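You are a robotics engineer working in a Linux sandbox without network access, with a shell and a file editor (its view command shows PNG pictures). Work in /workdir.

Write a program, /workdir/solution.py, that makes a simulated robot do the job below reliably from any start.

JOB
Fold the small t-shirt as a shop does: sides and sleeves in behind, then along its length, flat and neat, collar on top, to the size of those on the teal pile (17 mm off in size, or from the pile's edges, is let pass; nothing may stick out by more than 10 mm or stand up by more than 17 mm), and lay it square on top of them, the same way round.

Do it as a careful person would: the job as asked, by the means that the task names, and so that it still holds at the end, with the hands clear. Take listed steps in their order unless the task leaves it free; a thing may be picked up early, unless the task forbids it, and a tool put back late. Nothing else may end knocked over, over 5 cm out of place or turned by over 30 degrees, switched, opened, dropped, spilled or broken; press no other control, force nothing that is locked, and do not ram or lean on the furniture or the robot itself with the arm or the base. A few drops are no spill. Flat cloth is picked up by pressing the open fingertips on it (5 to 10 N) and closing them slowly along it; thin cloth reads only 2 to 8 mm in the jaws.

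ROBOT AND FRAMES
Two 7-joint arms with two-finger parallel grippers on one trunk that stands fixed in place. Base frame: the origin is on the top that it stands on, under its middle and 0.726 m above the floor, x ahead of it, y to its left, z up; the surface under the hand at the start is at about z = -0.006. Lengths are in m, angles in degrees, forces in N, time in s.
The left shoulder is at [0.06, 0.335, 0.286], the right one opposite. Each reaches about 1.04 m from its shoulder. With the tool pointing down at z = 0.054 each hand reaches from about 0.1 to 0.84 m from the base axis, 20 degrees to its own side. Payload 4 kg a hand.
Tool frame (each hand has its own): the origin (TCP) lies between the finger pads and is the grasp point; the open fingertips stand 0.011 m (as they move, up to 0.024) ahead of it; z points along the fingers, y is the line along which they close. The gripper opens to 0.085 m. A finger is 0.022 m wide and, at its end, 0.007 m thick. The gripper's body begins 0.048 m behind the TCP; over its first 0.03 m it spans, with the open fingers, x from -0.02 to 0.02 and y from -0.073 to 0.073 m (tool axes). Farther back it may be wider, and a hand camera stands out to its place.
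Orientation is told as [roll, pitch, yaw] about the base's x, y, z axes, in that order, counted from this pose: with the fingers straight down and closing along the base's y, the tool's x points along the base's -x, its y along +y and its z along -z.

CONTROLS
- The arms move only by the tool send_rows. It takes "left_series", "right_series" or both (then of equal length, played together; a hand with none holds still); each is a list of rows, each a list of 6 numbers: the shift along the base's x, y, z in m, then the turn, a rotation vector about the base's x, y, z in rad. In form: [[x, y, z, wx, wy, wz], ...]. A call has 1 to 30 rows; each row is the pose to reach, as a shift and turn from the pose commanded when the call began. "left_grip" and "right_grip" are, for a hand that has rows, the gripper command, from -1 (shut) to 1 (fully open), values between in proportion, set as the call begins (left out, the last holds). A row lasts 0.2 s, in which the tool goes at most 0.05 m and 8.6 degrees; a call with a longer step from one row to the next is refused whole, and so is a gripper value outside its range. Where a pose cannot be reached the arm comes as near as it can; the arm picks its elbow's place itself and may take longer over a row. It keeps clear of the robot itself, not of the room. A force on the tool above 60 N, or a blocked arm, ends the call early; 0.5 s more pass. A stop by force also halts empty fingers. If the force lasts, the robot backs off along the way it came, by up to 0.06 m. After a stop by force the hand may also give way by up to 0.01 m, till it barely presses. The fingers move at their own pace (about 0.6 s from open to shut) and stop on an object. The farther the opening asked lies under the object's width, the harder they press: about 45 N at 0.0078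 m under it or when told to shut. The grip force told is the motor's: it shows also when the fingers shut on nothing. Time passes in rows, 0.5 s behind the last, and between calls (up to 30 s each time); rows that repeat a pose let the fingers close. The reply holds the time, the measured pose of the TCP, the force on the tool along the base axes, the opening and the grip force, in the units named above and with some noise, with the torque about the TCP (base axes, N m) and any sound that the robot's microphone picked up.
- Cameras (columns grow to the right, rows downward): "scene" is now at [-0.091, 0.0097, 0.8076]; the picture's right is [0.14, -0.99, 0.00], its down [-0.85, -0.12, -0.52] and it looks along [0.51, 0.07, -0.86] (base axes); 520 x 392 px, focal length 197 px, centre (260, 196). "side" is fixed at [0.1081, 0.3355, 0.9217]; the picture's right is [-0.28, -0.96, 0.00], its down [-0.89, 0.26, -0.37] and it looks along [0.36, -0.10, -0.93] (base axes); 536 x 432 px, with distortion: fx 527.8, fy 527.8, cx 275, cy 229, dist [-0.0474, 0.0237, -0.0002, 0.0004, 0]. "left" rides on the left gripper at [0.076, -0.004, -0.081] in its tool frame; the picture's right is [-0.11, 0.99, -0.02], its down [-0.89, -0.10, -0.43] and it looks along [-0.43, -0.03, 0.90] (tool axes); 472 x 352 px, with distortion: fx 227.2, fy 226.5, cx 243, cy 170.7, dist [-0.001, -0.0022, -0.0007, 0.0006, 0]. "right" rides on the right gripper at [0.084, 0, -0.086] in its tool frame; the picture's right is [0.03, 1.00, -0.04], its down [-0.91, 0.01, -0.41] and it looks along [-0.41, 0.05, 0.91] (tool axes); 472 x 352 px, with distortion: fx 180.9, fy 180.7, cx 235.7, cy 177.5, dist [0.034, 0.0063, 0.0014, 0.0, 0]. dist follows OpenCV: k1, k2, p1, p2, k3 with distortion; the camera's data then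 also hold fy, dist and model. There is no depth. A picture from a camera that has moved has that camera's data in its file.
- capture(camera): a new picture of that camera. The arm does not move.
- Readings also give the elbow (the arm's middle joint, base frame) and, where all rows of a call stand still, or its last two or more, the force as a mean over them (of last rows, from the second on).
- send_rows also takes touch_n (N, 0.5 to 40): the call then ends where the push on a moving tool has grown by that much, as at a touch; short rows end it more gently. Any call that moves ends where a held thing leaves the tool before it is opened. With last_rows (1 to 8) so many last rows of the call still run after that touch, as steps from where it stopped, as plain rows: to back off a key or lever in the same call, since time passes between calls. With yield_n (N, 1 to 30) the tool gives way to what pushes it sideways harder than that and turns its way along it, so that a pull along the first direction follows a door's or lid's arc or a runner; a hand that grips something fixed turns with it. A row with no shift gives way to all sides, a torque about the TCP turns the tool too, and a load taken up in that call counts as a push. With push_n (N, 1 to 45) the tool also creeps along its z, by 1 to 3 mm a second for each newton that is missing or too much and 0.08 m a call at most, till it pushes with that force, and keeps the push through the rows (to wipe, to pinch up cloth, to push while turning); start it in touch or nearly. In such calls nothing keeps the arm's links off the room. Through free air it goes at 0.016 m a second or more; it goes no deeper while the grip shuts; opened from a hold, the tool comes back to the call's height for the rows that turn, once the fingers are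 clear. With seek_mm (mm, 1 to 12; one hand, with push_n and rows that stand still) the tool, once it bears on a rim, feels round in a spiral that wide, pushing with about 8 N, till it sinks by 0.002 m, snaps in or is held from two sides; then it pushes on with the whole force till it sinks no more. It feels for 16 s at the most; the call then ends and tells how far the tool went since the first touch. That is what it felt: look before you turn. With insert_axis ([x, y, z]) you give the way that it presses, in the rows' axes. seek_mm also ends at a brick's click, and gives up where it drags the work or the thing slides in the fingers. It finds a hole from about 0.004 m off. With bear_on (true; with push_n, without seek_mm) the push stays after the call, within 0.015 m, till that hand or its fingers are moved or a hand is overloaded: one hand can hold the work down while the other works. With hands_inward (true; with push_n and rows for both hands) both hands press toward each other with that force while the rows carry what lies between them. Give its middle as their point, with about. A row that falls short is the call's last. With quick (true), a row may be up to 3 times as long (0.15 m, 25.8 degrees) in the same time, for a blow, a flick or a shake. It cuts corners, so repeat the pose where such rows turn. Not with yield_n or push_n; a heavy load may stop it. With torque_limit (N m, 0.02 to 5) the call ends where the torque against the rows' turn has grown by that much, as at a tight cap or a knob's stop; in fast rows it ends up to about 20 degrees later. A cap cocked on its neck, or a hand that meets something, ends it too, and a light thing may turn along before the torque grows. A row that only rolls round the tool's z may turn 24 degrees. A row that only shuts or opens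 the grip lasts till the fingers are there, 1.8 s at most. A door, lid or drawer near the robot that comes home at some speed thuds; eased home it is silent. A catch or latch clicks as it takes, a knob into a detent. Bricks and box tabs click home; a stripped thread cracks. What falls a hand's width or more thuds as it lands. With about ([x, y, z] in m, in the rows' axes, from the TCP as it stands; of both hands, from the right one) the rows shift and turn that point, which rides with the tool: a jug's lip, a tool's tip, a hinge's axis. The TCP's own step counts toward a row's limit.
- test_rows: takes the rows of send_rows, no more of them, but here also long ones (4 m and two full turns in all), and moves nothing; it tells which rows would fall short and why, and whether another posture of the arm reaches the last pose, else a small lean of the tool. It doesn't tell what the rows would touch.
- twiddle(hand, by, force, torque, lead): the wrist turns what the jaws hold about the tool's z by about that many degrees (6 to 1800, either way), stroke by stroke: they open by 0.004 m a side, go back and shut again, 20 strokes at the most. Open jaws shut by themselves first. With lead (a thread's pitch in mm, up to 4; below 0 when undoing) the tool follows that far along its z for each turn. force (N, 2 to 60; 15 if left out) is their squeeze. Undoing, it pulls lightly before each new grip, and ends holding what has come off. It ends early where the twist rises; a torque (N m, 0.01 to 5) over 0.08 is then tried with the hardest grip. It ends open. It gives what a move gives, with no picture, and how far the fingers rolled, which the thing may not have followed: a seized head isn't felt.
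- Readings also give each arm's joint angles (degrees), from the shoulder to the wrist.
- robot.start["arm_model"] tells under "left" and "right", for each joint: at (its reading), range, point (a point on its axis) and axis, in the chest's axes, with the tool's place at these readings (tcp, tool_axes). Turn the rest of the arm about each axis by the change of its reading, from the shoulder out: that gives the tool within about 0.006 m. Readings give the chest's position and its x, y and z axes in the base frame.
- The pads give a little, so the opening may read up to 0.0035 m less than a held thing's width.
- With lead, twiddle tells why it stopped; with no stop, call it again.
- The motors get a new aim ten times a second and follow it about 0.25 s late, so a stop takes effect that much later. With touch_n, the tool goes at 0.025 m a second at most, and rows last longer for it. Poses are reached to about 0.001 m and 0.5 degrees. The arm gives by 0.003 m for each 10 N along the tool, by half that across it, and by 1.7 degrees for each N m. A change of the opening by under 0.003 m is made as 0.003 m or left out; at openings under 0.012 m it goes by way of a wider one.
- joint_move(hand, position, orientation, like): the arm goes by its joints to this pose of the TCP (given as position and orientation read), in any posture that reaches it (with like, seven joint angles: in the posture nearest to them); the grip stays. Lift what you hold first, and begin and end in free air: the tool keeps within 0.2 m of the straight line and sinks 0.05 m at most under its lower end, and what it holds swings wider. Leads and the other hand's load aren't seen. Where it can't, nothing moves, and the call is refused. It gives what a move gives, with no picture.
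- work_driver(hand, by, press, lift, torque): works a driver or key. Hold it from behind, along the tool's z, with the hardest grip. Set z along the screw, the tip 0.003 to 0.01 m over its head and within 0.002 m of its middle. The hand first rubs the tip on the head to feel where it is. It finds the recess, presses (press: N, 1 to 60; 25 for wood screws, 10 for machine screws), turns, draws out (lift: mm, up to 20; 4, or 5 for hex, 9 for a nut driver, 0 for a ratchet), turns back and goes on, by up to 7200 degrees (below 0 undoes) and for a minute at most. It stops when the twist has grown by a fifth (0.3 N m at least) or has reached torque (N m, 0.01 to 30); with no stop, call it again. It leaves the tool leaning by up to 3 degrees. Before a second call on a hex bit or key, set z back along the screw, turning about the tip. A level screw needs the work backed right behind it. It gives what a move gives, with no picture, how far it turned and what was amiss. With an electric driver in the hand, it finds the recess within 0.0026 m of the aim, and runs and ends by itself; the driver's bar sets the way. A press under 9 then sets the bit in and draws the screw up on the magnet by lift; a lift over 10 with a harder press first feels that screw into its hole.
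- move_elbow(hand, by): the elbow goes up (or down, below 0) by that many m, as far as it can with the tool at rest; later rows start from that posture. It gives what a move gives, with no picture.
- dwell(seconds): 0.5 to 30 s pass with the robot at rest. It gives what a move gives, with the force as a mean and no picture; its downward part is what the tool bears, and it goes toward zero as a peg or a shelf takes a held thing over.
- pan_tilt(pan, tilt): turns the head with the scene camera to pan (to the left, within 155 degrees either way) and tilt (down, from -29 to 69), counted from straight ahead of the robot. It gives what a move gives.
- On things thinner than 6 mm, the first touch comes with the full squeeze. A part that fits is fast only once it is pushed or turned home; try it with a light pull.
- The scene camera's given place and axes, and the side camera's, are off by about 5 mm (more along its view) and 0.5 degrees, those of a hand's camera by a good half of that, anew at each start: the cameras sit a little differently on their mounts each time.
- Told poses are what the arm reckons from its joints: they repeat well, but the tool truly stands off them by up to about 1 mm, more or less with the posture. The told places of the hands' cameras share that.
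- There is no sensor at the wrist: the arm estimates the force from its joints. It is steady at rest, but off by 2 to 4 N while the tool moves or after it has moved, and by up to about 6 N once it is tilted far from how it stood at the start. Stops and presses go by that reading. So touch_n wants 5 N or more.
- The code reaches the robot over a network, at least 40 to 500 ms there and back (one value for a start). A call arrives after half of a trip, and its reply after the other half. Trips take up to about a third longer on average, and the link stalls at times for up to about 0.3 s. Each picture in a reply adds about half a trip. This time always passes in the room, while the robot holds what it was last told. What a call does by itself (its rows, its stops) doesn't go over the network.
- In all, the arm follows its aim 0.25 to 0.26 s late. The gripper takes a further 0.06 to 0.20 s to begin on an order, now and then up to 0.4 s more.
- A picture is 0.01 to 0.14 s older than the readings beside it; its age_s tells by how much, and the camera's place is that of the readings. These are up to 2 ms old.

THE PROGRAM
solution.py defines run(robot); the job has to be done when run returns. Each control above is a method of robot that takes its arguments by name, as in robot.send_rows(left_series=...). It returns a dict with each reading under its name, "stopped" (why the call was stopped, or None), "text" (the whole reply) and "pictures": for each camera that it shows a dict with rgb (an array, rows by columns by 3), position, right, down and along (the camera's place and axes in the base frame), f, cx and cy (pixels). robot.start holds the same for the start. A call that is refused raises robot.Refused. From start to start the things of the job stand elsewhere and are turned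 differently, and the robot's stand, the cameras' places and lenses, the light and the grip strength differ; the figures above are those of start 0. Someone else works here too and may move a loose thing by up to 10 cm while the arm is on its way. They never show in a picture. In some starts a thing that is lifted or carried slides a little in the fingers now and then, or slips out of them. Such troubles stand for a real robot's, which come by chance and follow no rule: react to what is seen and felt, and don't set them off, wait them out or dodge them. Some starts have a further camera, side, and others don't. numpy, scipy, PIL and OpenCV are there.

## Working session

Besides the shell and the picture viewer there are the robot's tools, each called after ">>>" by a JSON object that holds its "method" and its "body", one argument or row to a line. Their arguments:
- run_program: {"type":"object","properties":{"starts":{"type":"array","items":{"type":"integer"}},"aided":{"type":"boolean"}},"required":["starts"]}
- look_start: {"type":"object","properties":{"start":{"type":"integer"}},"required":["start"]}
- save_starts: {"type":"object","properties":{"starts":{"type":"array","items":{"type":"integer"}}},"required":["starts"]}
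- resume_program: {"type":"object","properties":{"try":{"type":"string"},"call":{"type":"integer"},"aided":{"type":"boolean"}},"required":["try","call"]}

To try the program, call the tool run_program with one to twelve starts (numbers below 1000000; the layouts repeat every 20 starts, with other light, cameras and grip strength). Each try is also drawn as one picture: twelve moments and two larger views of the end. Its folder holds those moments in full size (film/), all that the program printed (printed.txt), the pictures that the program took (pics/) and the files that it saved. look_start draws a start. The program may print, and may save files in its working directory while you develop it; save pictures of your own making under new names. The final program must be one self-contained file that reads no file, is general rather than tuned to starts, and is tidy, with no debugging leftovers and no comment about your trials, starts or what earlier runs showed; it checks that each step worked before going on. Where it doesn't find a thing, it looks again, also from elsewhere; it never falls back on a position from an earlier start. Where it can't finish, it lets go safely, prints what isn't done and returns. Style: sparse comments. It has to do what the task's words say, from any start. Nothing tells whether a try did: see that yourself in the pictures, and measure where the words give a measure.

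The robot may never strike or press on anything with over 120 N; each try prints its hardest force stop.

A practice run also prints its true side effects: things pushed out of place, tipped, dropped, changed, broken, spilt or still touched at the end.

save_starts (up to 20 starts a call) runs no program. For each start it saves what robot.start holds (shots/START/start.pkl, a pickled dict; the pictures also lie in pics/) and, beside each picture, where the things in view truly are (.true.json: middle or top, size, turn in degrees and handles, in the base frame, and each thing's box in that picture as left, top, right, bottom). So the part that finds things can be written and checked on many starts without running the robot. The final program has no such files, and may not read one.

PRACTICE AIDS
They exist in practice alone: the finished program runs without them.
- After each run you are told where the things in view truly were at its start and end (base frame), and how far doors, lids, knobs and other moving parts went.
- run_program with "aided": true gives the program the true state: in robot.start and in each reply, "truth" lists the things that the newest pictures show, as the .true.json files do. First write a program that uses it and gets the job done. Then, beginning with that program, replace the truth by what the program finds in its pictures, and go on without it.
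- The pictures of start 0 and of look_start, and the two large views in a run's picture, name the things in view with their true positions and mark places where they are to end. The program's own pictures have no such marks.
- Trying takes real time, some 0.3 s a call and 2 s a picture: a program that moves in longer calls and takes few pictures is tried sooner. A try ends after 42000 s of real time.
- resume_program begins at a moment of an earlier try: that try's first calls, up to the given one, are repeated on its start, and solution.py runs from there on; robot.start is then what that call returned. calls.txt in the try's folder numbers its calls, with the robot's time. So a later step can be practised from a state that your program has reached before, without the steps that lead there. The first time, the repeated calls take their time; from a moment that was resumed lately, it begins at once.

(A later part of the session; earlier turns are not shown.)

View /workdir/b.png

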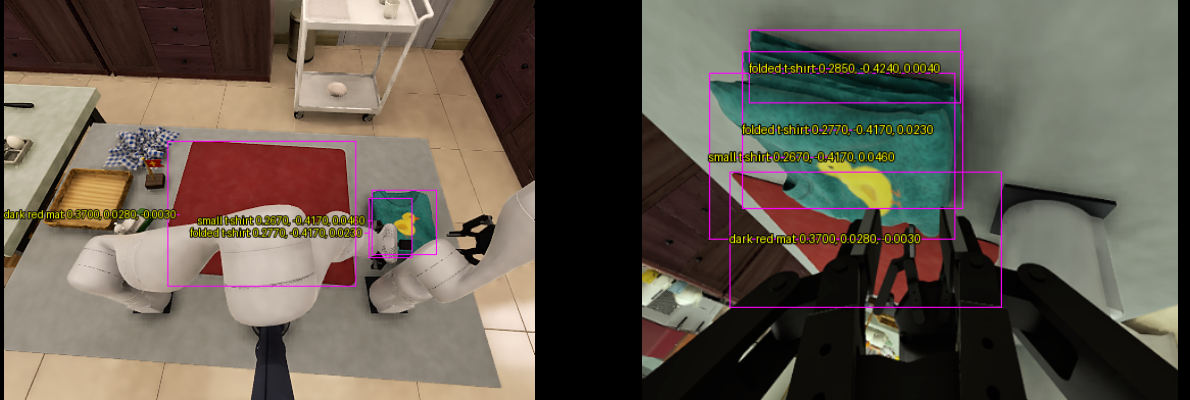

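```bash
cd /workdir && cat build.sh && wc -l src/*.py && cat src/a_geom.py && cat src/c_arms.py
```

```text
cd /workdir; cat src/a_geom.py src/b_vision.py src/c_arms.py src/d_job.py > solution.py
[ "$1" = final ] || cat src/z_dev.py src/variants.py >> solution.py
python3 -m pyflakes solution.py 2>/dev/null; true
   98 src/a_geom.py
  244 src/b_vision.py
  227 src/c_arms.py
  395 src/d_job.py
    1 src/variants.py
   45 src/z_dev.py
 1010 total
"""Folds the small t-shirt and lays it on the pile.

The shirt lies face down. Both hands fold its sides in and bring the hem up to the collar. The right
hand turns it about on the mat; both lift it by the fold and lay it face up on the pile.
"""
from collections import namedtuple
from contextlib import suppress

import cv2
import numpy as np
from scipy.optimize import least_squares, minimize
from scipy.spatial import cKDTree
from scipy.spatial.transform import Rotation as Rot

UP = np.array([0.0, 0.0, 1.0])
LEFTWARD = np.array([0.0, 1.0, 0.0])
TOOL_DOWN = np.diag([-1.0, 1.0, -1.0])
OTHER = {'left': 'right', 'right': 'left'}
SIDE = {'left': 1, 'right': -1}
OPEN = 0.085
TIP = 0.024               # TCP to the ends of the nearly shut fingers
HAND = 0.3335             # wrist to fingertips
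REACH = (0.265, 0.705)    # usable distance from shoulder to wrist
WRIST_GAP = 0.175         # least distance between the wrists
BEND = 0.010              # held cloth bends this far beyond the fingertips
FLAT = 0.007              # height of the flat shirt's outline
FOLDED = 0.014            # height of the folded shirt's outline


class GiveUp(Exception):
    """The job cannot go on."""


class Unseen(GiveUp):
    """A picture does not show what is looked for."""


class Slipped(GiveUp):
    """Cloth has left the fingers."""


class Blocked(GiveUp):
    """A move did not get to its end."""


def unit(v):
    v = np.asarray(v, float)
    return v / np.linalg.norm(v)


def turn(axis, degrees):
    return Rot.from_rotvec(unit(axis) * np.radians(degrees)).as_matrix()


def bearing(v):
    return np.degrees(np.arctan2(v[1], v[0]))


def fractions(n):
    return np.arange(1, n + 1) / n


def tool_axes(x, tilt=0.0, toward=None):
    """Fingers down with the tool's x as given, then tilted about it to point toward a side."""
    x = unit(x)
    z = unit(x * x[2] - UP)
    if tilt:
        z = turn(x, tilt * np.sign(np.cross(x, z) @ toward)) @ z
    return np.stack([x, np.cross(z, x), z], 1)


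def pointing(z, edge):
    """Fingers pointing along z and closing across an edge that runs toward the camera's side."""
    z = unit(z)
    y = unit(np.cross(z, edge))
    return np.stack([np.cross(y, z), y, z], 1)


class Frame:
    """Level axes on a shirt: u runs toward the collar, v to the left of that."""

    def __init__(self, origin, u):
        self.origin = np.array(origin, float)
        self.u = unit([u[0], u[1], 0.0])
        self.v = np.cross(UP, self.u)

    def at(self, u, v, z=0.0):
        return self.origin + u * self.u + v * self.v + z * UP

    def of(self, points):
        return (points - self.origin) @ self.u, (points - self.origin) @ self.v

    def mirrored(self, points):
        return points - 2 * self.of(points)[1][:, None] * self.v

    def level(self, z):
        return Frame([*self.origin[:2], z], self.u)


class Arms:
    """Moves the fingertips. A pose is a pair: their place and the tool's axes."""

    def __init__(self, robot):
        self.robot = robot
        self.now = robot.start
        self.shut = set()
        chest = np.array(self.now['chest position'], float)
        self.shoulder = {h: chest + self.now['arm_model'][h]['point'][1] for h in SIDE}

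    def pose(self, hand):
        axes = Rot.from_euler('xyz', self.now[hand + '_orientation'], degrees=True).as_matrix() @ TOOL_DOWN
        return np.array(self.now[hand + '_position'], float) + TIP * axes[:, 2], axes

    def holds(self, hand):
        return hand in self.shut and self.now[hand + '_grip_width'] > 0.0007

    def bodies(self, hand):
        """The corners of the gripper's palm and fingers."""
        (tip, axes), half = self.pose(hand), self.now[hand + '_grip_width'] / 2
        end = -0.013 * (2 * half / OPEN) ** 2
        finger = [(0.009, half, end), (0.009, half + 0.008, end), (0.02, 0.078, end - 0.06), (0.02, 0.078, -0.09), (0.017, 0.7 * half, -0.08)]
        palm = [(0.02, 0.07, -0.08), (0.03, 0.07, -0.1), (0.02, -0.07, -0.08), (0.03, -0.07, -0.1)]
        return [tip + np.vstack([np.multiply(part, [x, y, 1]) for x in (-1, 1)]) @ axes.T for part, y in ((finger, 1), (finger, -1), (palm, 1))]

    def reachable(self, hand, wrist):
        """The nearest place that the wrist can take."""
        out = wrist - self.shoulder[hand]
        wrist = self.shoulder[hand] + unit(out) * np.clip(np.linalg.norm(out), *REACH)
        out = (wrist - self.shoulder[OTHER[hand]]) * [1, 1, 0]
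        return wrist + unit(out) * max(0.21 - np.linalg.norm(out), 0)

    def leaned(self, poses):
        """The poses with the tools leaning as far as the arms need to get there and past each other."""
        poses = dict(poses)
        for _ in range(16):
            settled = True
            for hand, (tip, axes) in poses.items():
                wrist = wished = tip - HAND * axes[:, 2]
                if OTHER[hand] in poses:
                    other_tip, other_axes = poses[OTHER[hand]]
                    gap = wrist - other_tip + HAND * other_axes[:, 2]
                    wrist = wrist + unit(gap) * max(WRIST_GAP - np.linalg.norm(gap), 0) / 2
                wrist = self.reachable(hand, wrist)
                if np.linalg.norm(wrist - wished) > 1e-4:
                    settled = False
                    poses[hand] = tip, Rot.from_rotvec(np.cross(axes[:, 2], unit(tip - wrist))).as_matrix() @ axes
            if settled:
                break
        return poses

    def abreast(self, course, half, leans):
        """Stations for two hands on one edge, from their middle, the way they face and the fingers' wished tilt that way."""
        lean, tilt = np.meshgrid(np.radians(np.arange(10, 75, 0.5)), np.radians(np.arange(-30, 80, 0.5)))
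        parts = np.stack([np.sin(lean), np.cos(lean) * np.sin(tilt), np.cos(lean) * np.cos(tilt)], -1)
        stations = []
        for middle, facing, wish in course:
            edge, wish = np.cross(facing, UP), np.radians(wish)
            stations.append({})
            for hand, side in SIDE.items():
                fingers = parts @ np.array([side * edge, facing, -UP])
                tips = middle - side * half * edge - BEND * (parts[..., 1:] @ np.array([facing, -UP]) + UP)
                wrists = tips - HAND * fingers
                span, radius = (np.linalg.norm((wrists - self.shoulder[hand])[..., :n], axis=-1) for n in (3, 2))
                room = np.linalg.norm(np.maximum((wrists - self.shoulder[OTHER[hand]]) * [1, side, 0], 0), axis=-1)
                lack = np.maximum.reduce([span - REACH[1], REACH[0] + 0.01 - radius, 0.215 - room, 0 * span])
                best = np.unravel_index((1000 * lack + 3 * (lean - np.radians(leans[hand])) ** 2 + (tilt - wish) ** 2).argmin(), lean.shape)
                stations[-1][hand] = tips[best], pointing(fingers[best], edge)
                wish = min(wish, (wish + tilt[best]) / 2)
        return stations

    def send(self, rows, grips=None, **options):
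        for hand, series in rows.items():
            options[hand + '_series'] = [[float(x) for x in row] for row in series]
        for hand, width in (grips or {}).items():
            options[hand + '_grip'] = float(np.clip(2 * width / OPEN - 1, -1, 1))
            (self.shut.discard if width else self.shut.add)(hand)
        self.now = self.robot.send_rows(**options)
        return self.now['stopped']

    def grip(self, widths):
        self.send({h: [np.zeros(6)] for h in widths}, widths)

    def steps(self, stations):
        """The way from here through these stations, each a pose per hand, in steps that fit in a row."""
        steps = [{h: self.pose(h) for h in stations[0]}]
        for station in stations:
            start = steps[-1]
            legs = {h: (tip - start[h][0], Rot.from_matrix(axes @ start[h][1].T).as_rotvec()) for h, (tip, axes) in station.items()}
            n = int(max(max(np.linalg.norm(shift) / 0.046, np.linalg.norm(twist) / 0.146) for shift, twist in legs.values())) + 1
            steps += [{h: (start[h][0] + shift * t, Rot.from_rotvec(twist * t).as_matrix() @ start[h][1]) for h, (shift, twist) in legs.items()}
                      for t in fractions(n)]
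        return steps[1:]

    def gaps(self, stations):
        """How far the hands are from each station."""
        here = {h: self.pose(h) for h in stations[0]}
        return np.array([max(np.linalg.norm(tip - here[h][0]) + 0.05 * np.linalg.norm(axes - here[h][1]) for h, (tip, axes) in station.items())
                         for station in stations])

    def trace(self, stations, grips=None):
        """Takes the hands through the stations, going on where a row fell short."""
        held = [h for h in stations[0] if self.holds(h) and h not in (grips or {})]
        ahead, shortfalls = [self.leaned(station) for station in stations], 0
        while ahead:
            ahead, rows = self.steps(ahead), {}
            for hand in ahead[0]:
                start, start_axes = self.pose(hand)
                rows[hand] = [np.r_[tip - start - TIP * (axes - start_axes)[:, 2], Rot.from_matrix(axes @ start_axes.T).as_rotvec()]
                              for tip, axes in (step[hand] for step in ahead[:30])]
            stopped = self.send(rows, grips)
            if not all(self.holds(h) for h in held):
                raise Slipped('the cloth slipped out of the fingers')
            if stopped:
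                raise Blocked('a move was stopped: %s' % stopped)
            gaps = self.gaps(ahead[:30])
            short = gaps[-1] > 0.008
            ahead = ahead[gaps.argmin() + 1 if short else 30:]
            shortfalls += short
            if shortfalls > 10 or gaps.min() > (0.08 if ahead else 0.02):
                raise Blocked('an arm cannot get there')

    def heading(self, hand, tip, axes):
        """The tool's yaw, counted so that the last joint stays off its stops, and that joint's turn."""
        q = Rot.from_matrix(axes @ TOOL_DOWN.T).as_quat()
        arm = bearing(tip - HAND * axes[:, 2] - self.shoulder[hand])
        bias = 30 * SIDE[hand]
        wound = (np.degrees(2 * np.arctan2(q[2], q[3])) - arm - bias) % 360 - 180 + bias
        return arm + wound + 180, wound

    def travel(self, goals, grips=None):
        """Goes straight to the poses, turning the way that the wrist allows."""
        legs, n = {}, 1
        goals = self.leaned(goals)
        if any(self.flipped(h) for h in goals):
            for hand in sorted(goals):
                self.settle(hand, *goals[hand])
        for hand, goal in goals.items():
            ends = self.pose(hand), goal
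            (yaw0, wound), (yaw1, _) = (self.heading(hand, *end) for end in ends)
            joint = -SIDE[hand] * self.now[hand + '_joint angles'][6]
            yaw0 += 360 * round((joint - wound) / 360)
            a, b = legs[hand] = [np.r_[tip, np.radians(yaw), Rot.from_matrix(axes @ (turn(UP, yaw) @ TOOL_DOWN).T).as_rotvec()]
                                 for (tip, axes), yaw in zip(ends, (yaw0, yaw1))]
            n = max(n, int(max(np.linalg.norm((b - a)[:3]) / 0.045, np.linalg.norm((b - a)[3:]) / 0.135)) + 1)

        def between(a, b, t):
            x = a + (b - a) * t
            return x[:3], Rot.from_rotvec(x[4:]).as_matrix() @ turn(UP, np.degrees(x[3])) @ TOOL_DOWN

        self.trace([{h: between(*leg, t) for h, leg in legs.items()} for t in fractions(n)], grips)

    def settle(self, hand, tip, axes):
        """Goes to a pose by the joints, with the elbow up and a little outward."""
        side, out = SIDE[hand], tip - HAND * axes[:, 2] - self.shoulder[hand]
        span, upper, lower = np.linalg.norm(out), 0.421, 0.314
        slope, raised, elbow = np.degrees(np.arccos(np.clip([out[2] / span, (upper ** 2 + span ** 2 - lower ** 2) / (2 * upper * span),
                                                             (span ** 2 - upper ** 2 - lower ** 2) / (2 * upper * lower)], -1, 1)))
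        like = [-side * bearing(out) - 14, slope - raised, -22, elbow, 10, 180 - slope + raised - elbow, -side * self.heading(hand, tip, axes)[1]]
        try:
            self.now = self.robot.joint_move(hand=hand, position=(tip - TIP * axes[:, 2]).tolist(), like=[float(q) for q in like],
                                             orientation=Rot.from_matrix(axes @ TOOL_DOWN.T).as_euler('xyz', degrees=True).tolist())
        except self.robot.Refused:
            self.now = self.robot.move_elbow(hand=hand, by=0.1)

    def flipped(self, hand):
        joints = self.now[hand + '_joint angles']
        return joints[5] < 10 or abs(joints[4]) > 100

    def spread_elbows(self):
        """Swings back an elbow that has drifted."""
        for hand in SIDE:
            if not -50 < self.now[hand + '_joint angles'][2] < 0:
                self.settle(hand, *self.pose(hand))

    def feel_height(self, hand, point, x):
        self.travel({hand: (np.r_[point[:2], 0.022], tool_axes(x))}, {hand: 0.02})
        for _ in range(5):
            before = self.pose(hand)[0][2]
            stopped = self.send({hand: [[0, 0, -min(0.045 * t, before + 0.025), 0, 0, 0] for t in fractions(30)]}, touch_n=6.0)
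            height = self.pose(hand)[0][2]
            if stopped and before - height < 0.0007:
                self.shift({hand: [0.04 * UP]})
                return height
        raise GiveUp('the mat was not felt')

    def shift(self, shifts):
        """Moves the hands, unturned, through equally many shifts from where they are."""
        here = {h: self.pose(h) for h in shifts}
        self.trace([{h: (here[h][0] + d, here[h][1]) for h, d in zip(shifts, step)} for step in zip(*shifts.values())])

    def let_go(self, ways, width, wipe):
        """Opens a little and strokes the pinched edge out flat before rising."""
        self.grip({h: width for h in ways})
        stroke = (0.3, 0), (0.65, 0.002), (1, 0.008), (1, 0.04), (1, 0.08)
        self.shift({h: [way * wipe * t + z * UP for t, z in stroke] for h, way in ways.items()})

    def carry(self, stations, turn_back_before):
        """Traces the stations with cloth in hand. After an early slip, lays it back and returns False."""
        try:
            self.trace(stations)
        except Slipped:
            k = self.gaps(stations).argmin()
            early = k < turn_back_before * len(stations)
            self.shut.clear()
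            self.trace(stations[k::-1] if early else stations[k:])
            return not early
        return True


class Pinch:
    """A grasp across an edge: one finger holds the cloth down while the other sweeps the edge up to it."""

    def __init__(self, point, outward, x, inside, outside=0.010, tilt=12, thick=0.002):
        self.point, self.outward, self.x = point, outward, x
        self.inside, self.tilt, self.thick = inside, tilt, thick
        self.opening = inside + outside
        self.axes = tool_axes(x, tilt, -outward)

    def pose(self, opening, z):
        slant = -self.axes[:, 2] @ self.outward
        corner = abs(self.axes[2, 1]) * (opening / 2 + 0.007) + abs(self.axes[2, 0]) * 0.011
        cloth = max(0, self.thick - max(slant, 0) * (opening + 0.007)) / 2
        across = opening / 2 * np.sqrt(1 - slant ** 2) - self.inside
        return self.point + self.outward * across + UP * (z + corner + cloth), self.axes
```

```bash
cd /workdir && cat src/d_job.py
```

```text
FOLD_INSIDE = 0.032
TOW_INSIDE = 0.036
LAY_OVER = 0.005
LAY_END = 0.019
LAY_TILT = 30
HEM_SHORT = 0.017
HEM_YAW = 20
HEM_INSIDE = 0.026
CORNER = 0.025
TUCK_OVER = 0.011
TUCK_Z = -0.008
TUCK_RISE = 0.016
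LEANS = {'left': 17, 'right': 12}

Flap = namedtuple('Flap', 'inside crease height tilt camera')
FLAPS = {'hem': Flap(inside=0.028, crease={-1: -0.017, 1: -0.009}, height=0.012, tilt=4, camera=-1),
         'sleeve': Flap(inside=0.024, crease={-1: 0.008, 1: 0.007}, height=0.018, tilt=15, camera=1)}


class Job:
    def __init__(self, robot):
        self.robot = robot
        self.arms = Arms(robot)
        self.correction = np.zeros(6)
        self.mat = 0.0
        self.turned_in = set()
        self.left_to_do = ['find the shirt and the pile', 'fold the sides in', 'fold the shirt along its length',
                           'turn it about', 'lay it on the pile', 'have it lie flat and square on the pile']
        tip, axes = self.arms.pose('right')
        camera = robot.start['pictures']['right']
        self.lens = axes.T @ (np.array(camera['position']) - tip)
        self.squint = np.degrees(np.arccos(axes[:, 2] @ camera['along']))

    def work(self):
        for step in (self.explore, self.fold_sides, self.fold_length, self.turn_about, self.stack, self.tidy):
            step()
            self.left_to_do.pop(0)

    # Looking

    def snap(self, camera='right'):
        picture = self.robot.capture(camera=camera)['pictures'][camera]
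        return View(picture, self.correction, self.arms.bodies('right')) if camera == 'right' else View(picture)

    def look(self, tip, x, clear_of=None):
        """A picture from the right hand, with the left one drawn aside if asked."""
        goals = {'right': (tip, tool_axes(x))}
        if clear_of is not None:
            goals['left'] = np.array([0.42, max(clear_of[1] + 0.34, 0.22), 0.24]), tool_axes(turn(UP, 50)[:, 0])
        self.arms.travel(goals, {h: OPEN for h in goals})
        return self.snap()

    def look_down(self, point, height, x, clear_of=None):
        """A picture with the lens straight above the point and the fingers out of its way."""
        x = x + np.tan(np.radians(self.squint - 11)) * UP
        return self.look(point + height * UP - tool_axes(x) @ self.lens, x, clear_of)

    def outlooks(self):
        yield [View(p) for p in self.robot.start['pictures'].values()]
        for y in (-0.3, 0.0, -0.55):
            yield [self.look(np.array([0.45, y, 0.3]), np.array([1.0, 0, 0]), clear_of=np.array([0.4, 0.15, 0])), self.snap('scene')]
        for pan in (-35, 35):
            self.robot.pan_tilt(pan=pan, tilt=55)
            yield [self.snap('scene')]

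    def search(self, name, z, fits):
        for views in self.outlooks():
            found = [p for view in views for p in view.patches(z)
                     if 0.15 < p.middle[0] < 0.75 and abs(p.middle[1]) < 0.8 and fits(p)]
            if found:
                return max(found, key=lambda p: p.area * p.free.mean()).middle
        raise GiveUp('%s was not found' % name)

    def find_shirt(self, middle):
        """The flat shirt's frame, from the middle of its hem, and its patch."""
        frame = Frame(middle - [0.23, 0, 0], [1, 0, 0])
        for attempt in range(5):
            stand = frame.level(self.mat).at(0.33, -0.035, 0.26 + 0.01 * attempt)
            patch = self.look(stand, frame.u, clear_of=stand).patch_at(frame.level(self.mat).at(0.23, 0, FLAT))
            if patch is None:
                continue
            try:
                frame = flat_frame(patch).level(self.mat)
            except Unseen:
                frame = Frame(patch.middle - 0.23 * frame.u, frame.u)
                continue
            if patch.free.mean() > 0.75:
                return frame, patch
        raise GiveUp('the shirt could not be made out')

    def find_pile(self, middle, x, top=None):
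        """The top shirt's frame, width and length."""
        for attempt in range(4):
            height = 0.28 + 0.03 * attempt
            other = self.look_down(middle - 0.09 * np.array([0, np.sign(middle[1]), 0]), height, x) if top is None else None
            view = self.look_down(middle, height, x)
            found = [p for p in view.patches(middle[2]) if 0.012 < p.area < 0.08 and p.print_place() is not None]
            if not found:
                continue
            patch = max(found, key=lambda p: p.depth(middle))
            off, middle = np.linalg.norm(patch.middle - middle), patch.middle
            if off > 0.035 or patch.free.mean() < 0.85:
                continue
            try:
                z = top_height(view, other, middle) if top is None else top
                frame, width, length = folded_frame(Patch(view, patch.border, z - 0.005))
            except Unseen:
                continue
            return frame.level(z), width, length
        raise GiveUp('the pile could not be made out')

    def explore(self):
        middle = self.search('the shirt', FLAT, lambda p: 0.06 < p.area < 0.3 and p.print_place() is None)
        pile = self.search('the pile', 0.03, lambda p: 0.012 < p.area < 0.09 and p.print_place() is not None)
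        shirt, patch = self.find_shirt(middle)
        if abs(bearing(shirt.u)) > 45:
            raise GiveUp('the shirt is turned too far for the arms')
        views = [patch.view, self.look(shirt.at(0.25, -0.13, 0.26), -shirt.v)]
        self.mat = self.arms.feel_height('right', shirt.at(0.14, -0.2), shirt.u)
        views.append(self.look(shirt.at(0.25, -0.08, 0.15), shirt.v))
        patches = [view.patch_at(shirt.level(self.mat).at(0.23, 0, FLAT)) for view in views]
        if None in patches:
            raise Unseen('the shirt is out of view')
        self.correction = calibrate(patches, self.mat + FLAT)
        patch = Patch(patch.view, patch.border, self.mat + FLAT)
        self.shirt = flat_frame(patch).level(self.mat)
        mirrored = self.shirt.mirrored(patch.edge)
        self.flat = self.shirt.of(np.vstack([patch.edge, mirrored[~patch.view.sees(mirrored)]]))
        self.collar = self.flat[0].max()
        self.pile, self.width, self.length = self.find_pile(pile, LEFTWARD)

    def survey(self, side):
        """The shirt's outline now. Its frame is followed by the part of the first outline that no fold has touched."""
        v = self.flat[1]
        known = (abs(v) < 0.07) | ~np.isin(np.sign(v), list(self.turned_in))
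        for attempt in range(4):
            stand = self.shirt.at(0.33, 0.03 * side, 0.26 + 0.015 * attempt)
            view = self.look(stand, self.shirt.u, clear_of=stand)
            try:
                frame, gap = follow(view, self.shirt, self.flat[0][known], self.flat[1][known], FLAT)
            except Unseen:
                continue
            moved = np.linalg.norm(frame.origin - self.shirt.origin)
            if gap < 0.005:
                self.shirt, self.patch = frame, view.patch_at(frame.at(0.2, 0, FLAT))
                if moved < 0.03:
                    recalled = frame.at(self.flat[0][known, None], self.flat[1][known, None], FLAT)
                    return np.vstack([self.patch.edge, recalled[~view.sees(recalled)]])
        raise GiveUp('the shirt no longer lies as it should')

    def unmoved(self, patch):
        """Whether the right hand sees the patch's edge where it was."""
        view = self.snap()
        points = patch.edge[np.linalg.norm(patch.edge - view.place, axis=1) < 0.28]
        points = points[view.sees(points)]
        if len(points) < 60:
            return True
        edges = [p.outline for p in view.patches(patch.z)]
        return bool(edges) and np.percentile(cKDTree(np.vstack(edges)).query(points)[0], 75) < 0.021

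    def find_bundle(self, middle, toward):
        """Finds the folded shirt on the mat, and makes sure that it is still folded."""
        for attempt in range(4):
            view = self.look(middle + 0.035 * self.shirt.u + (0.18 + 0.03 * attempt) * UP, self.shirt.u, clear_of=middle)
            patch = view.patch_at(middle)
            if patch is None:
                continue
            middle = patch.middle
            if patch.free.mean() > 0.85:
                frame, width, length = folded_frame(patch, toward)
                if max(abs(width - self.width), abs(length - self.length)) < 0.045:
                    self.patch, self.bundle = patch, (frame.level(self.mat), width, length)
                    return
        raise GiveUp("no folded shirt of the pile's size lies on the mat")

    # Handling

    def pinch(self, pinches):
        """Takes hold with every hand given, or with none."""
        arms = self.arms
        for hand, (_, axes) in arms.leaned({h: (p.point, p.axes) for h, p in pinches.items()}).items():
            pinches[hand].axes = axes
        arms.spread_elbows()
        try:
            arms.travel({h: p.pose(p.opening, 0.05) for h, p in pinches.items()}, {h: p.opening for h, p in pinches.items()})
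            if 'right' in pinches and not self.unmoved(self.patch):
                return False
            arms.trace([{h: p.pose(p.opening, z) for h, p in pinches.items()} for z in (0.03, 0.015, 0.007, 0.003, 0, -0.0015)])
        except Blocked:
            arms.shift({h: [0.05 * UP] for h in pinches})
            return False
        openings = {h: np.linspace(p.opening, 0.004, 4) for h, p in pinches.items()}
        for k in range(3):
            arms.send({h: [np.r_[p.pose(openings[h][k + 1], 0)[0] - p.pose(openings[h][k], 0)[0], 0, 0, 0]] for h, p in pinches.items()},
                      {h: max(openings[h][k + 1], 0.0125) if k < 2 else 0 for h in pinches})
        if all(arms.holds(h) for h in pinches):
            return True
        arms.let_go({h: p.outward for h, p in pinches.items()}, 0.02, 0.03)
        return False

    def overhang(self, side):
        """Where to take the hem's corner and the sleeve's tip on this side, as far as they still lie out."""
        u, v = self.shirt.of(self.outline)
        v = side * v
        low = (u > 0.01) & (u < 0.12) & (v > 0.04)
        tip = np.argmax(v + 0.3 * u - (u < 0.45 * self.collar))
        spots = {'hem': (0.02, np.polyval(straight(u[low], v[low]), 0.02) + 0.002), 'sleeve': (u[tip] + 0.003, v[tip] - 0.007)}
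        return {part: spot for part, spot in spots.items() if spot[1] > self.width / 2 + 0.028}

    def fold_sides(self):
        side, misses = 0 if self.turned_in else -1, 0
        for _ in range(10):
            self.outline = self.survey(side)
            try:
                for side in (-1, 1):
                    if self.overhang(side):
                        break
                else:
                    return
            except Unseen:
                continue
            if self.turn_in(side, 0.003 * min(misses, 2)):
                side, misses = 1 if side < 0 else 0, 0
            else:
                misses += 1
        raise GiveUp('a side would not stay folded in')

    def turn_in(self, side, deeper):
        """Turns one side over onto the back."""
        shirt, outward = self.shirt, side * self.shirt.v
        pinches, arcs = {}, {}
        for part, (along, edge) in self.overhang(side).items():
            flap = FLAPS[part]
            hand = 'left' if (part == 'hem') == (side < 0) else 'right'
            pinch = pinches[hand] = Pinch(shirt.at(along, side * edge), outward, flap.camera * shirt.u, flap.inside + deeper)
            radius = max(edge - pinch.inside - self.width / 2 - flap.crease[side], 0.01)
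            arcs[hand] = [(shirt.at(along, side * (edge - pinch.inside - radius * (1 - np.cos(np.pi * t))),
                                    0.8 * (radius + 0.003) * np.sin(np.pi * t) + flap.height * t),
                           tool_axes(pinch.x, (pinch.tilt + flap.tilt) * t - pinch.tilt, outward)) for t in fractions(12)]
        if not self.pinch(pinches):
            return False
        self.turned_in.add(side)
        over = self.arms.carry([dict(zip(arcs, poses)) for poses in zip(*arcs.values())], 0.6)
        self.arms.let_go({h: -outward if over else outward for h in pinches}, 0.02, 0.035)
        return over

    def fold_length(self):
        for attempt in range(4):
            if self.turn_up(0.003 * min(attempt, 2)):
                return self.find_bundle(self.shirt.at(0.74 * self.collar, 0, FOLDED), self.shirt.u)
            self.fold_sides()
        raise GiveUp('the hem could not be brought up')

    def turn_up(self, deeper):
        """Takes both corners of the hem and lays them on the shoulders."""
        arms, shirt = self.arms, self.shirt
        strip, width = squared_up(shirt, self.outline, 0.01, 0.1)
        u, v = shirt.of(self.outline)
        chest = v[abs(u - 0.85 * self.collar) < 0.02]
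        middle = (np.median(chest[chest > 0]) + np.median(chest[chest < 0])) / 2

        def across(side, t):
            return side * turn(UP, -side * HEM_YAW * (1 - 1.5 * t)) @ shirt.v - 0.08 * UP

        if not self.pinch({h: Pinch(strip.at(0.002, side * (width / 2 - 0.022)), -turn(UP, -side * HEM_YAW) @ shirt.u, across(side, 0),
                                    HEM_INSIDE + deeper, tilt=10, thick=0.004) for h, side in SIDE.items()}):
            return False

        def arc(hand, t):
            start = arms.pose(hand)[0]
            end = shirt.at(self.collar - HEM_SHORT - deeper, middle + strip.of(start)[1], 0.02)
            place = start + (end - start) * (1 - np.cos(np.pi * t)) / 2 + 0.135 * np.sin(np.pi * t) ** 1.3 * UP
            return place, tool_axes(across(SIDE[hand], t), 30 * t - 10, -shirt.u)

        over = arms.carry([{h: arc(h, t) for h in SIDE} for t in fractions(20)], 0.75)
        arms.let_go({h: shirt.u if over else -shirt.u for h in SIDE}, 0.024, 0.03)
        return over

    def turn_about(self):
        """Tows the folded shirt round on the mat until its fold points away from the robot."""
        arms = self.arms
        hub = np.r_[0.42, np.clip(self.shirt.at(0.2, 0)[1], -0.1, 0.08), self.mat + 0.012]
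        for _ in range(4):
            bundle = self.bundle[0]
            middle, toward = self.patch.middle, bundle.u
            if self.pinch({'right': Pinch(bundle.origin, -bundle.u, -bundle.v, TOW_INSIDE, outside=0.014, thick=0.008)}):
                tip, axes = arms.pose('right')
                start = hub - 0.11 * bundle.u
                path = [(tip + (start - tip) * t, axes) for t in fractions(6)]
                path += [(hub + turn(UP, a) @ (start - hub), turn(UP, a) @ axes) for a in (-bearing(-bundle.u) % 360 + 12) * fractions(24)]
                with suppress(Slipped):
                    arms.trace([{'right': pose} for pose in path])
                tip, axes = arms.pose('right')
                toward = np.cross(UP, axes[:, 0])
                middle = tip + 0.085 * toward
                arms.let_go({'right': -toward}, 0.03, 0.03)
            self.find_bundle(middle, toward)
            if abs(bearing(-self.bundle[0].u)) < 35:
                return
        raise GiveUp('the folded shirt could not be turned')

    def stack(self):
        self.arms.spread_elbows()
        for _ in range(3):
            pile = self.pile_as_seen = self.find_pile(self.pile.at(self.length / 2, 0), -LEFTWARD, self.pile.origin[2])[0]
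            if max(np.linalg.norm(pile.at(u, 0) - self.pile.at(u, 0)) for u in (0, self.length)) > 0.01:
                self.pile = pile
            if self.carry_over():
                return
            self.find_bundle(self.patch.middle, self.bundle[0].u)
        raise GiveUp('the folded shirt could not be carried')

    def carry_over(self):
        """Lifts the shirt by the corners of its fold until it hangs, and lays it on the pile collar first."""
        arms, pile = self.arms, self.pile
        (bundle, width, _), length = self.bundle, self.collar / 2 + 0.004
        last = arms.abreast([(pile.at(0.05, 0, 0.04), pile.u, LAY_TILT)], 0.06, LEANS)[0]['left'][1]
        leans = dict(LEANS, left=np.clip(np.degrees(np.arcsin(-last[:, 2] @ pile.v)), LEANS['left'], 24))
        pinches = {h: Pinch(bundle.at(0, -side * (width / 2 - CORNER)), -bundle.u, turn(bundle.u, side * leans[h]) @ bundle.v,
                            FOLD_INSIDE, outside=0.014, tilt=10, thick=0.008) for h, side in SIDE.items()}
        arms.travel({'right': pinches['right'].pose(0, 0.2)})
        if not self.pinch(pinches):
            return False
        left, right = (arms.pose(h)[0] for h in SIDE)
        half, hang = np.linalg.norm(left - right) / 2, length - FOLD_INSIDE + 0.005
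        collar = (self.length + length) / 2 + 0.003
        over = collar + LAY_OVER
        while np.linalg.norm(pile.at(over + 0.01, half, hang) - arms.shoulder['left']) > REACH[1] + HAND - 0.004 and over > collar - 0.06:
            over -= 0.002
        course = [((left + right) / 2 + bundle.u * 0.5 * hang * t ** 1.5 + (hang + 0.075) * t * UP, -bundle.u, 25 * t - 10)
                  for t in np.sin(np.pi / 2 * np.r_[0.03, fractions(12)])]
        arms.trace(arms.abreast(course, half, leans)); self.snap('scene') #DEV
        start, end, swing = course[-1][0], pile.at(over + 0.01, 0, hang + 0.045), bearing(pile.u) - bearing(-bundle.u)
        course = [(start + (end - start) * t, turn(UP, swing * t) @ -bundle.u, 15 + (LAY_TILT - 15) * t)
                   for t in (1 - np.cos(np.pi * fractions(30))) / 2]
        if not arms.carry(arms.abreast(course, half, leans), 1.0):
            arms.let_go({h: -bundle.u for h in SIDE}, 0.03, 0.03)
            return False
        self.snap('scene') #DEV
        way = [end, pile.at(over, 0, hang - 0.003), pile.at(collar - hang + 0.004, 0, LAY_END)]
        tips = [a + (b - a) * t for a, b, n in zip(way, way[1:], (5, 20)) for t in fractions(n)]
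        arms.carry(arms.abreast([(tip, pile.u, LAY_TILT) for tip in tips], half, leans), 0.0)
        arms.let_go({h: -pile.u for h in SIDE}, 0.032, 0.022)
        return True

    def tidy(self):
        """Tucks in what hangs over the pile's sides, pats the shirt flat and measures it against the pile."""
        self.arms.travel({'left': (np.array([0.42, 0.22, 0.24]), tool_axes(turn(UP, -60)[:, 0]))})
        for round_ in range(4):
            u, v = self.inspect()
            out = abs(v) > self.width / 2 + TUCK_OVER
            if round_ == 3 or round_ and out.sum() < 10:
                break
            self.arms.spread_elbows()
            for side in (1, -1):
                if (out & (side * v > 0)).sum() >= 5:
                    self.tuck(side, u[out & (side * v > 0)], (side * v).max())
            self.pat()
        off = max(-u.min(), u.max() - self.length, abs(v).max() - self.width / 2)
        if off > 0.02:
            raise GiveUp('it hangs about %.0f mm over an edge' % (1000 * off))

    def inspect(self):
        """The outline of the pile with the shirt on it, in the pile's frame."""
        middle = self.pile.at(self.length / 2, 0, FOLDED)
        for height in (0.29, 0.33):
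            patch = self.look_down(middle, height, -LEFTWARD).patch_at(middle)
            if patch is not None and patch.print_place() is not None:
                return self.pile_as_seen.of(patch.edge)
        raise GiveUp('the shirt does not show face up on the pile')

    def tuck(self, side, stretch, outmost):
        """Pushes a stretch of one side back to the pile's edge with the fingers' narrow faces."""
        pile, axes = self.pile, tool_axes(-self.pile.v)
        outside, inside = side * (outmost + 0.025), side * (self.width / 2 + 0.011 - min(0.5 * (outmost - self.width / 2), 0.014))
        n = int(np.ptp(stretch) / 0.05) + 1
        strokes = (outside, 0.06), (outside, 0.02), (outside, TUCK_Z), *((outside + (inside - outside) * t, TUCK_Z + TUCK_RISE * t) for t in fractions(5))
        places = [pile.at(u, v, z) for u in stretch.min() + np.ptp(stretch) * (fractions(n) - 0.5 / n) for v, z in strokes + strokes[2::-1]]
        self.arms.travel({'right': (places[0], axes)}, {'right': 0.018})
        self.arms.trace([{'right': (place, axes)} for place in places])

    def pat(self):
        pile, axes = self.pile, tool_axes(-self.pile.v)
        spots = [(u * self.length, v * self.width) for v in (0.11, -0.11, -0.33, 0.33) for u in (0.24, 0.73)]
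        self.arms.travel({'right': (pile.at(*spots[0], 0.08), axes)}, {'right': 0.05})
        self.arms.trace([{'right': (pile.at(*spot, z), axes)} for spot in spots for z in (0.06, 0.035, 0.02, 0.009, 0.009, 0.03, 0.06)])


def run(robot):
    job = Job(robot)
    try:
        job.work()
    except (GiveUp, robot.Refused) as trouble:
        print('Not done: %s (%s).' % ('; '.join(job.left_to_do), trouble))
```

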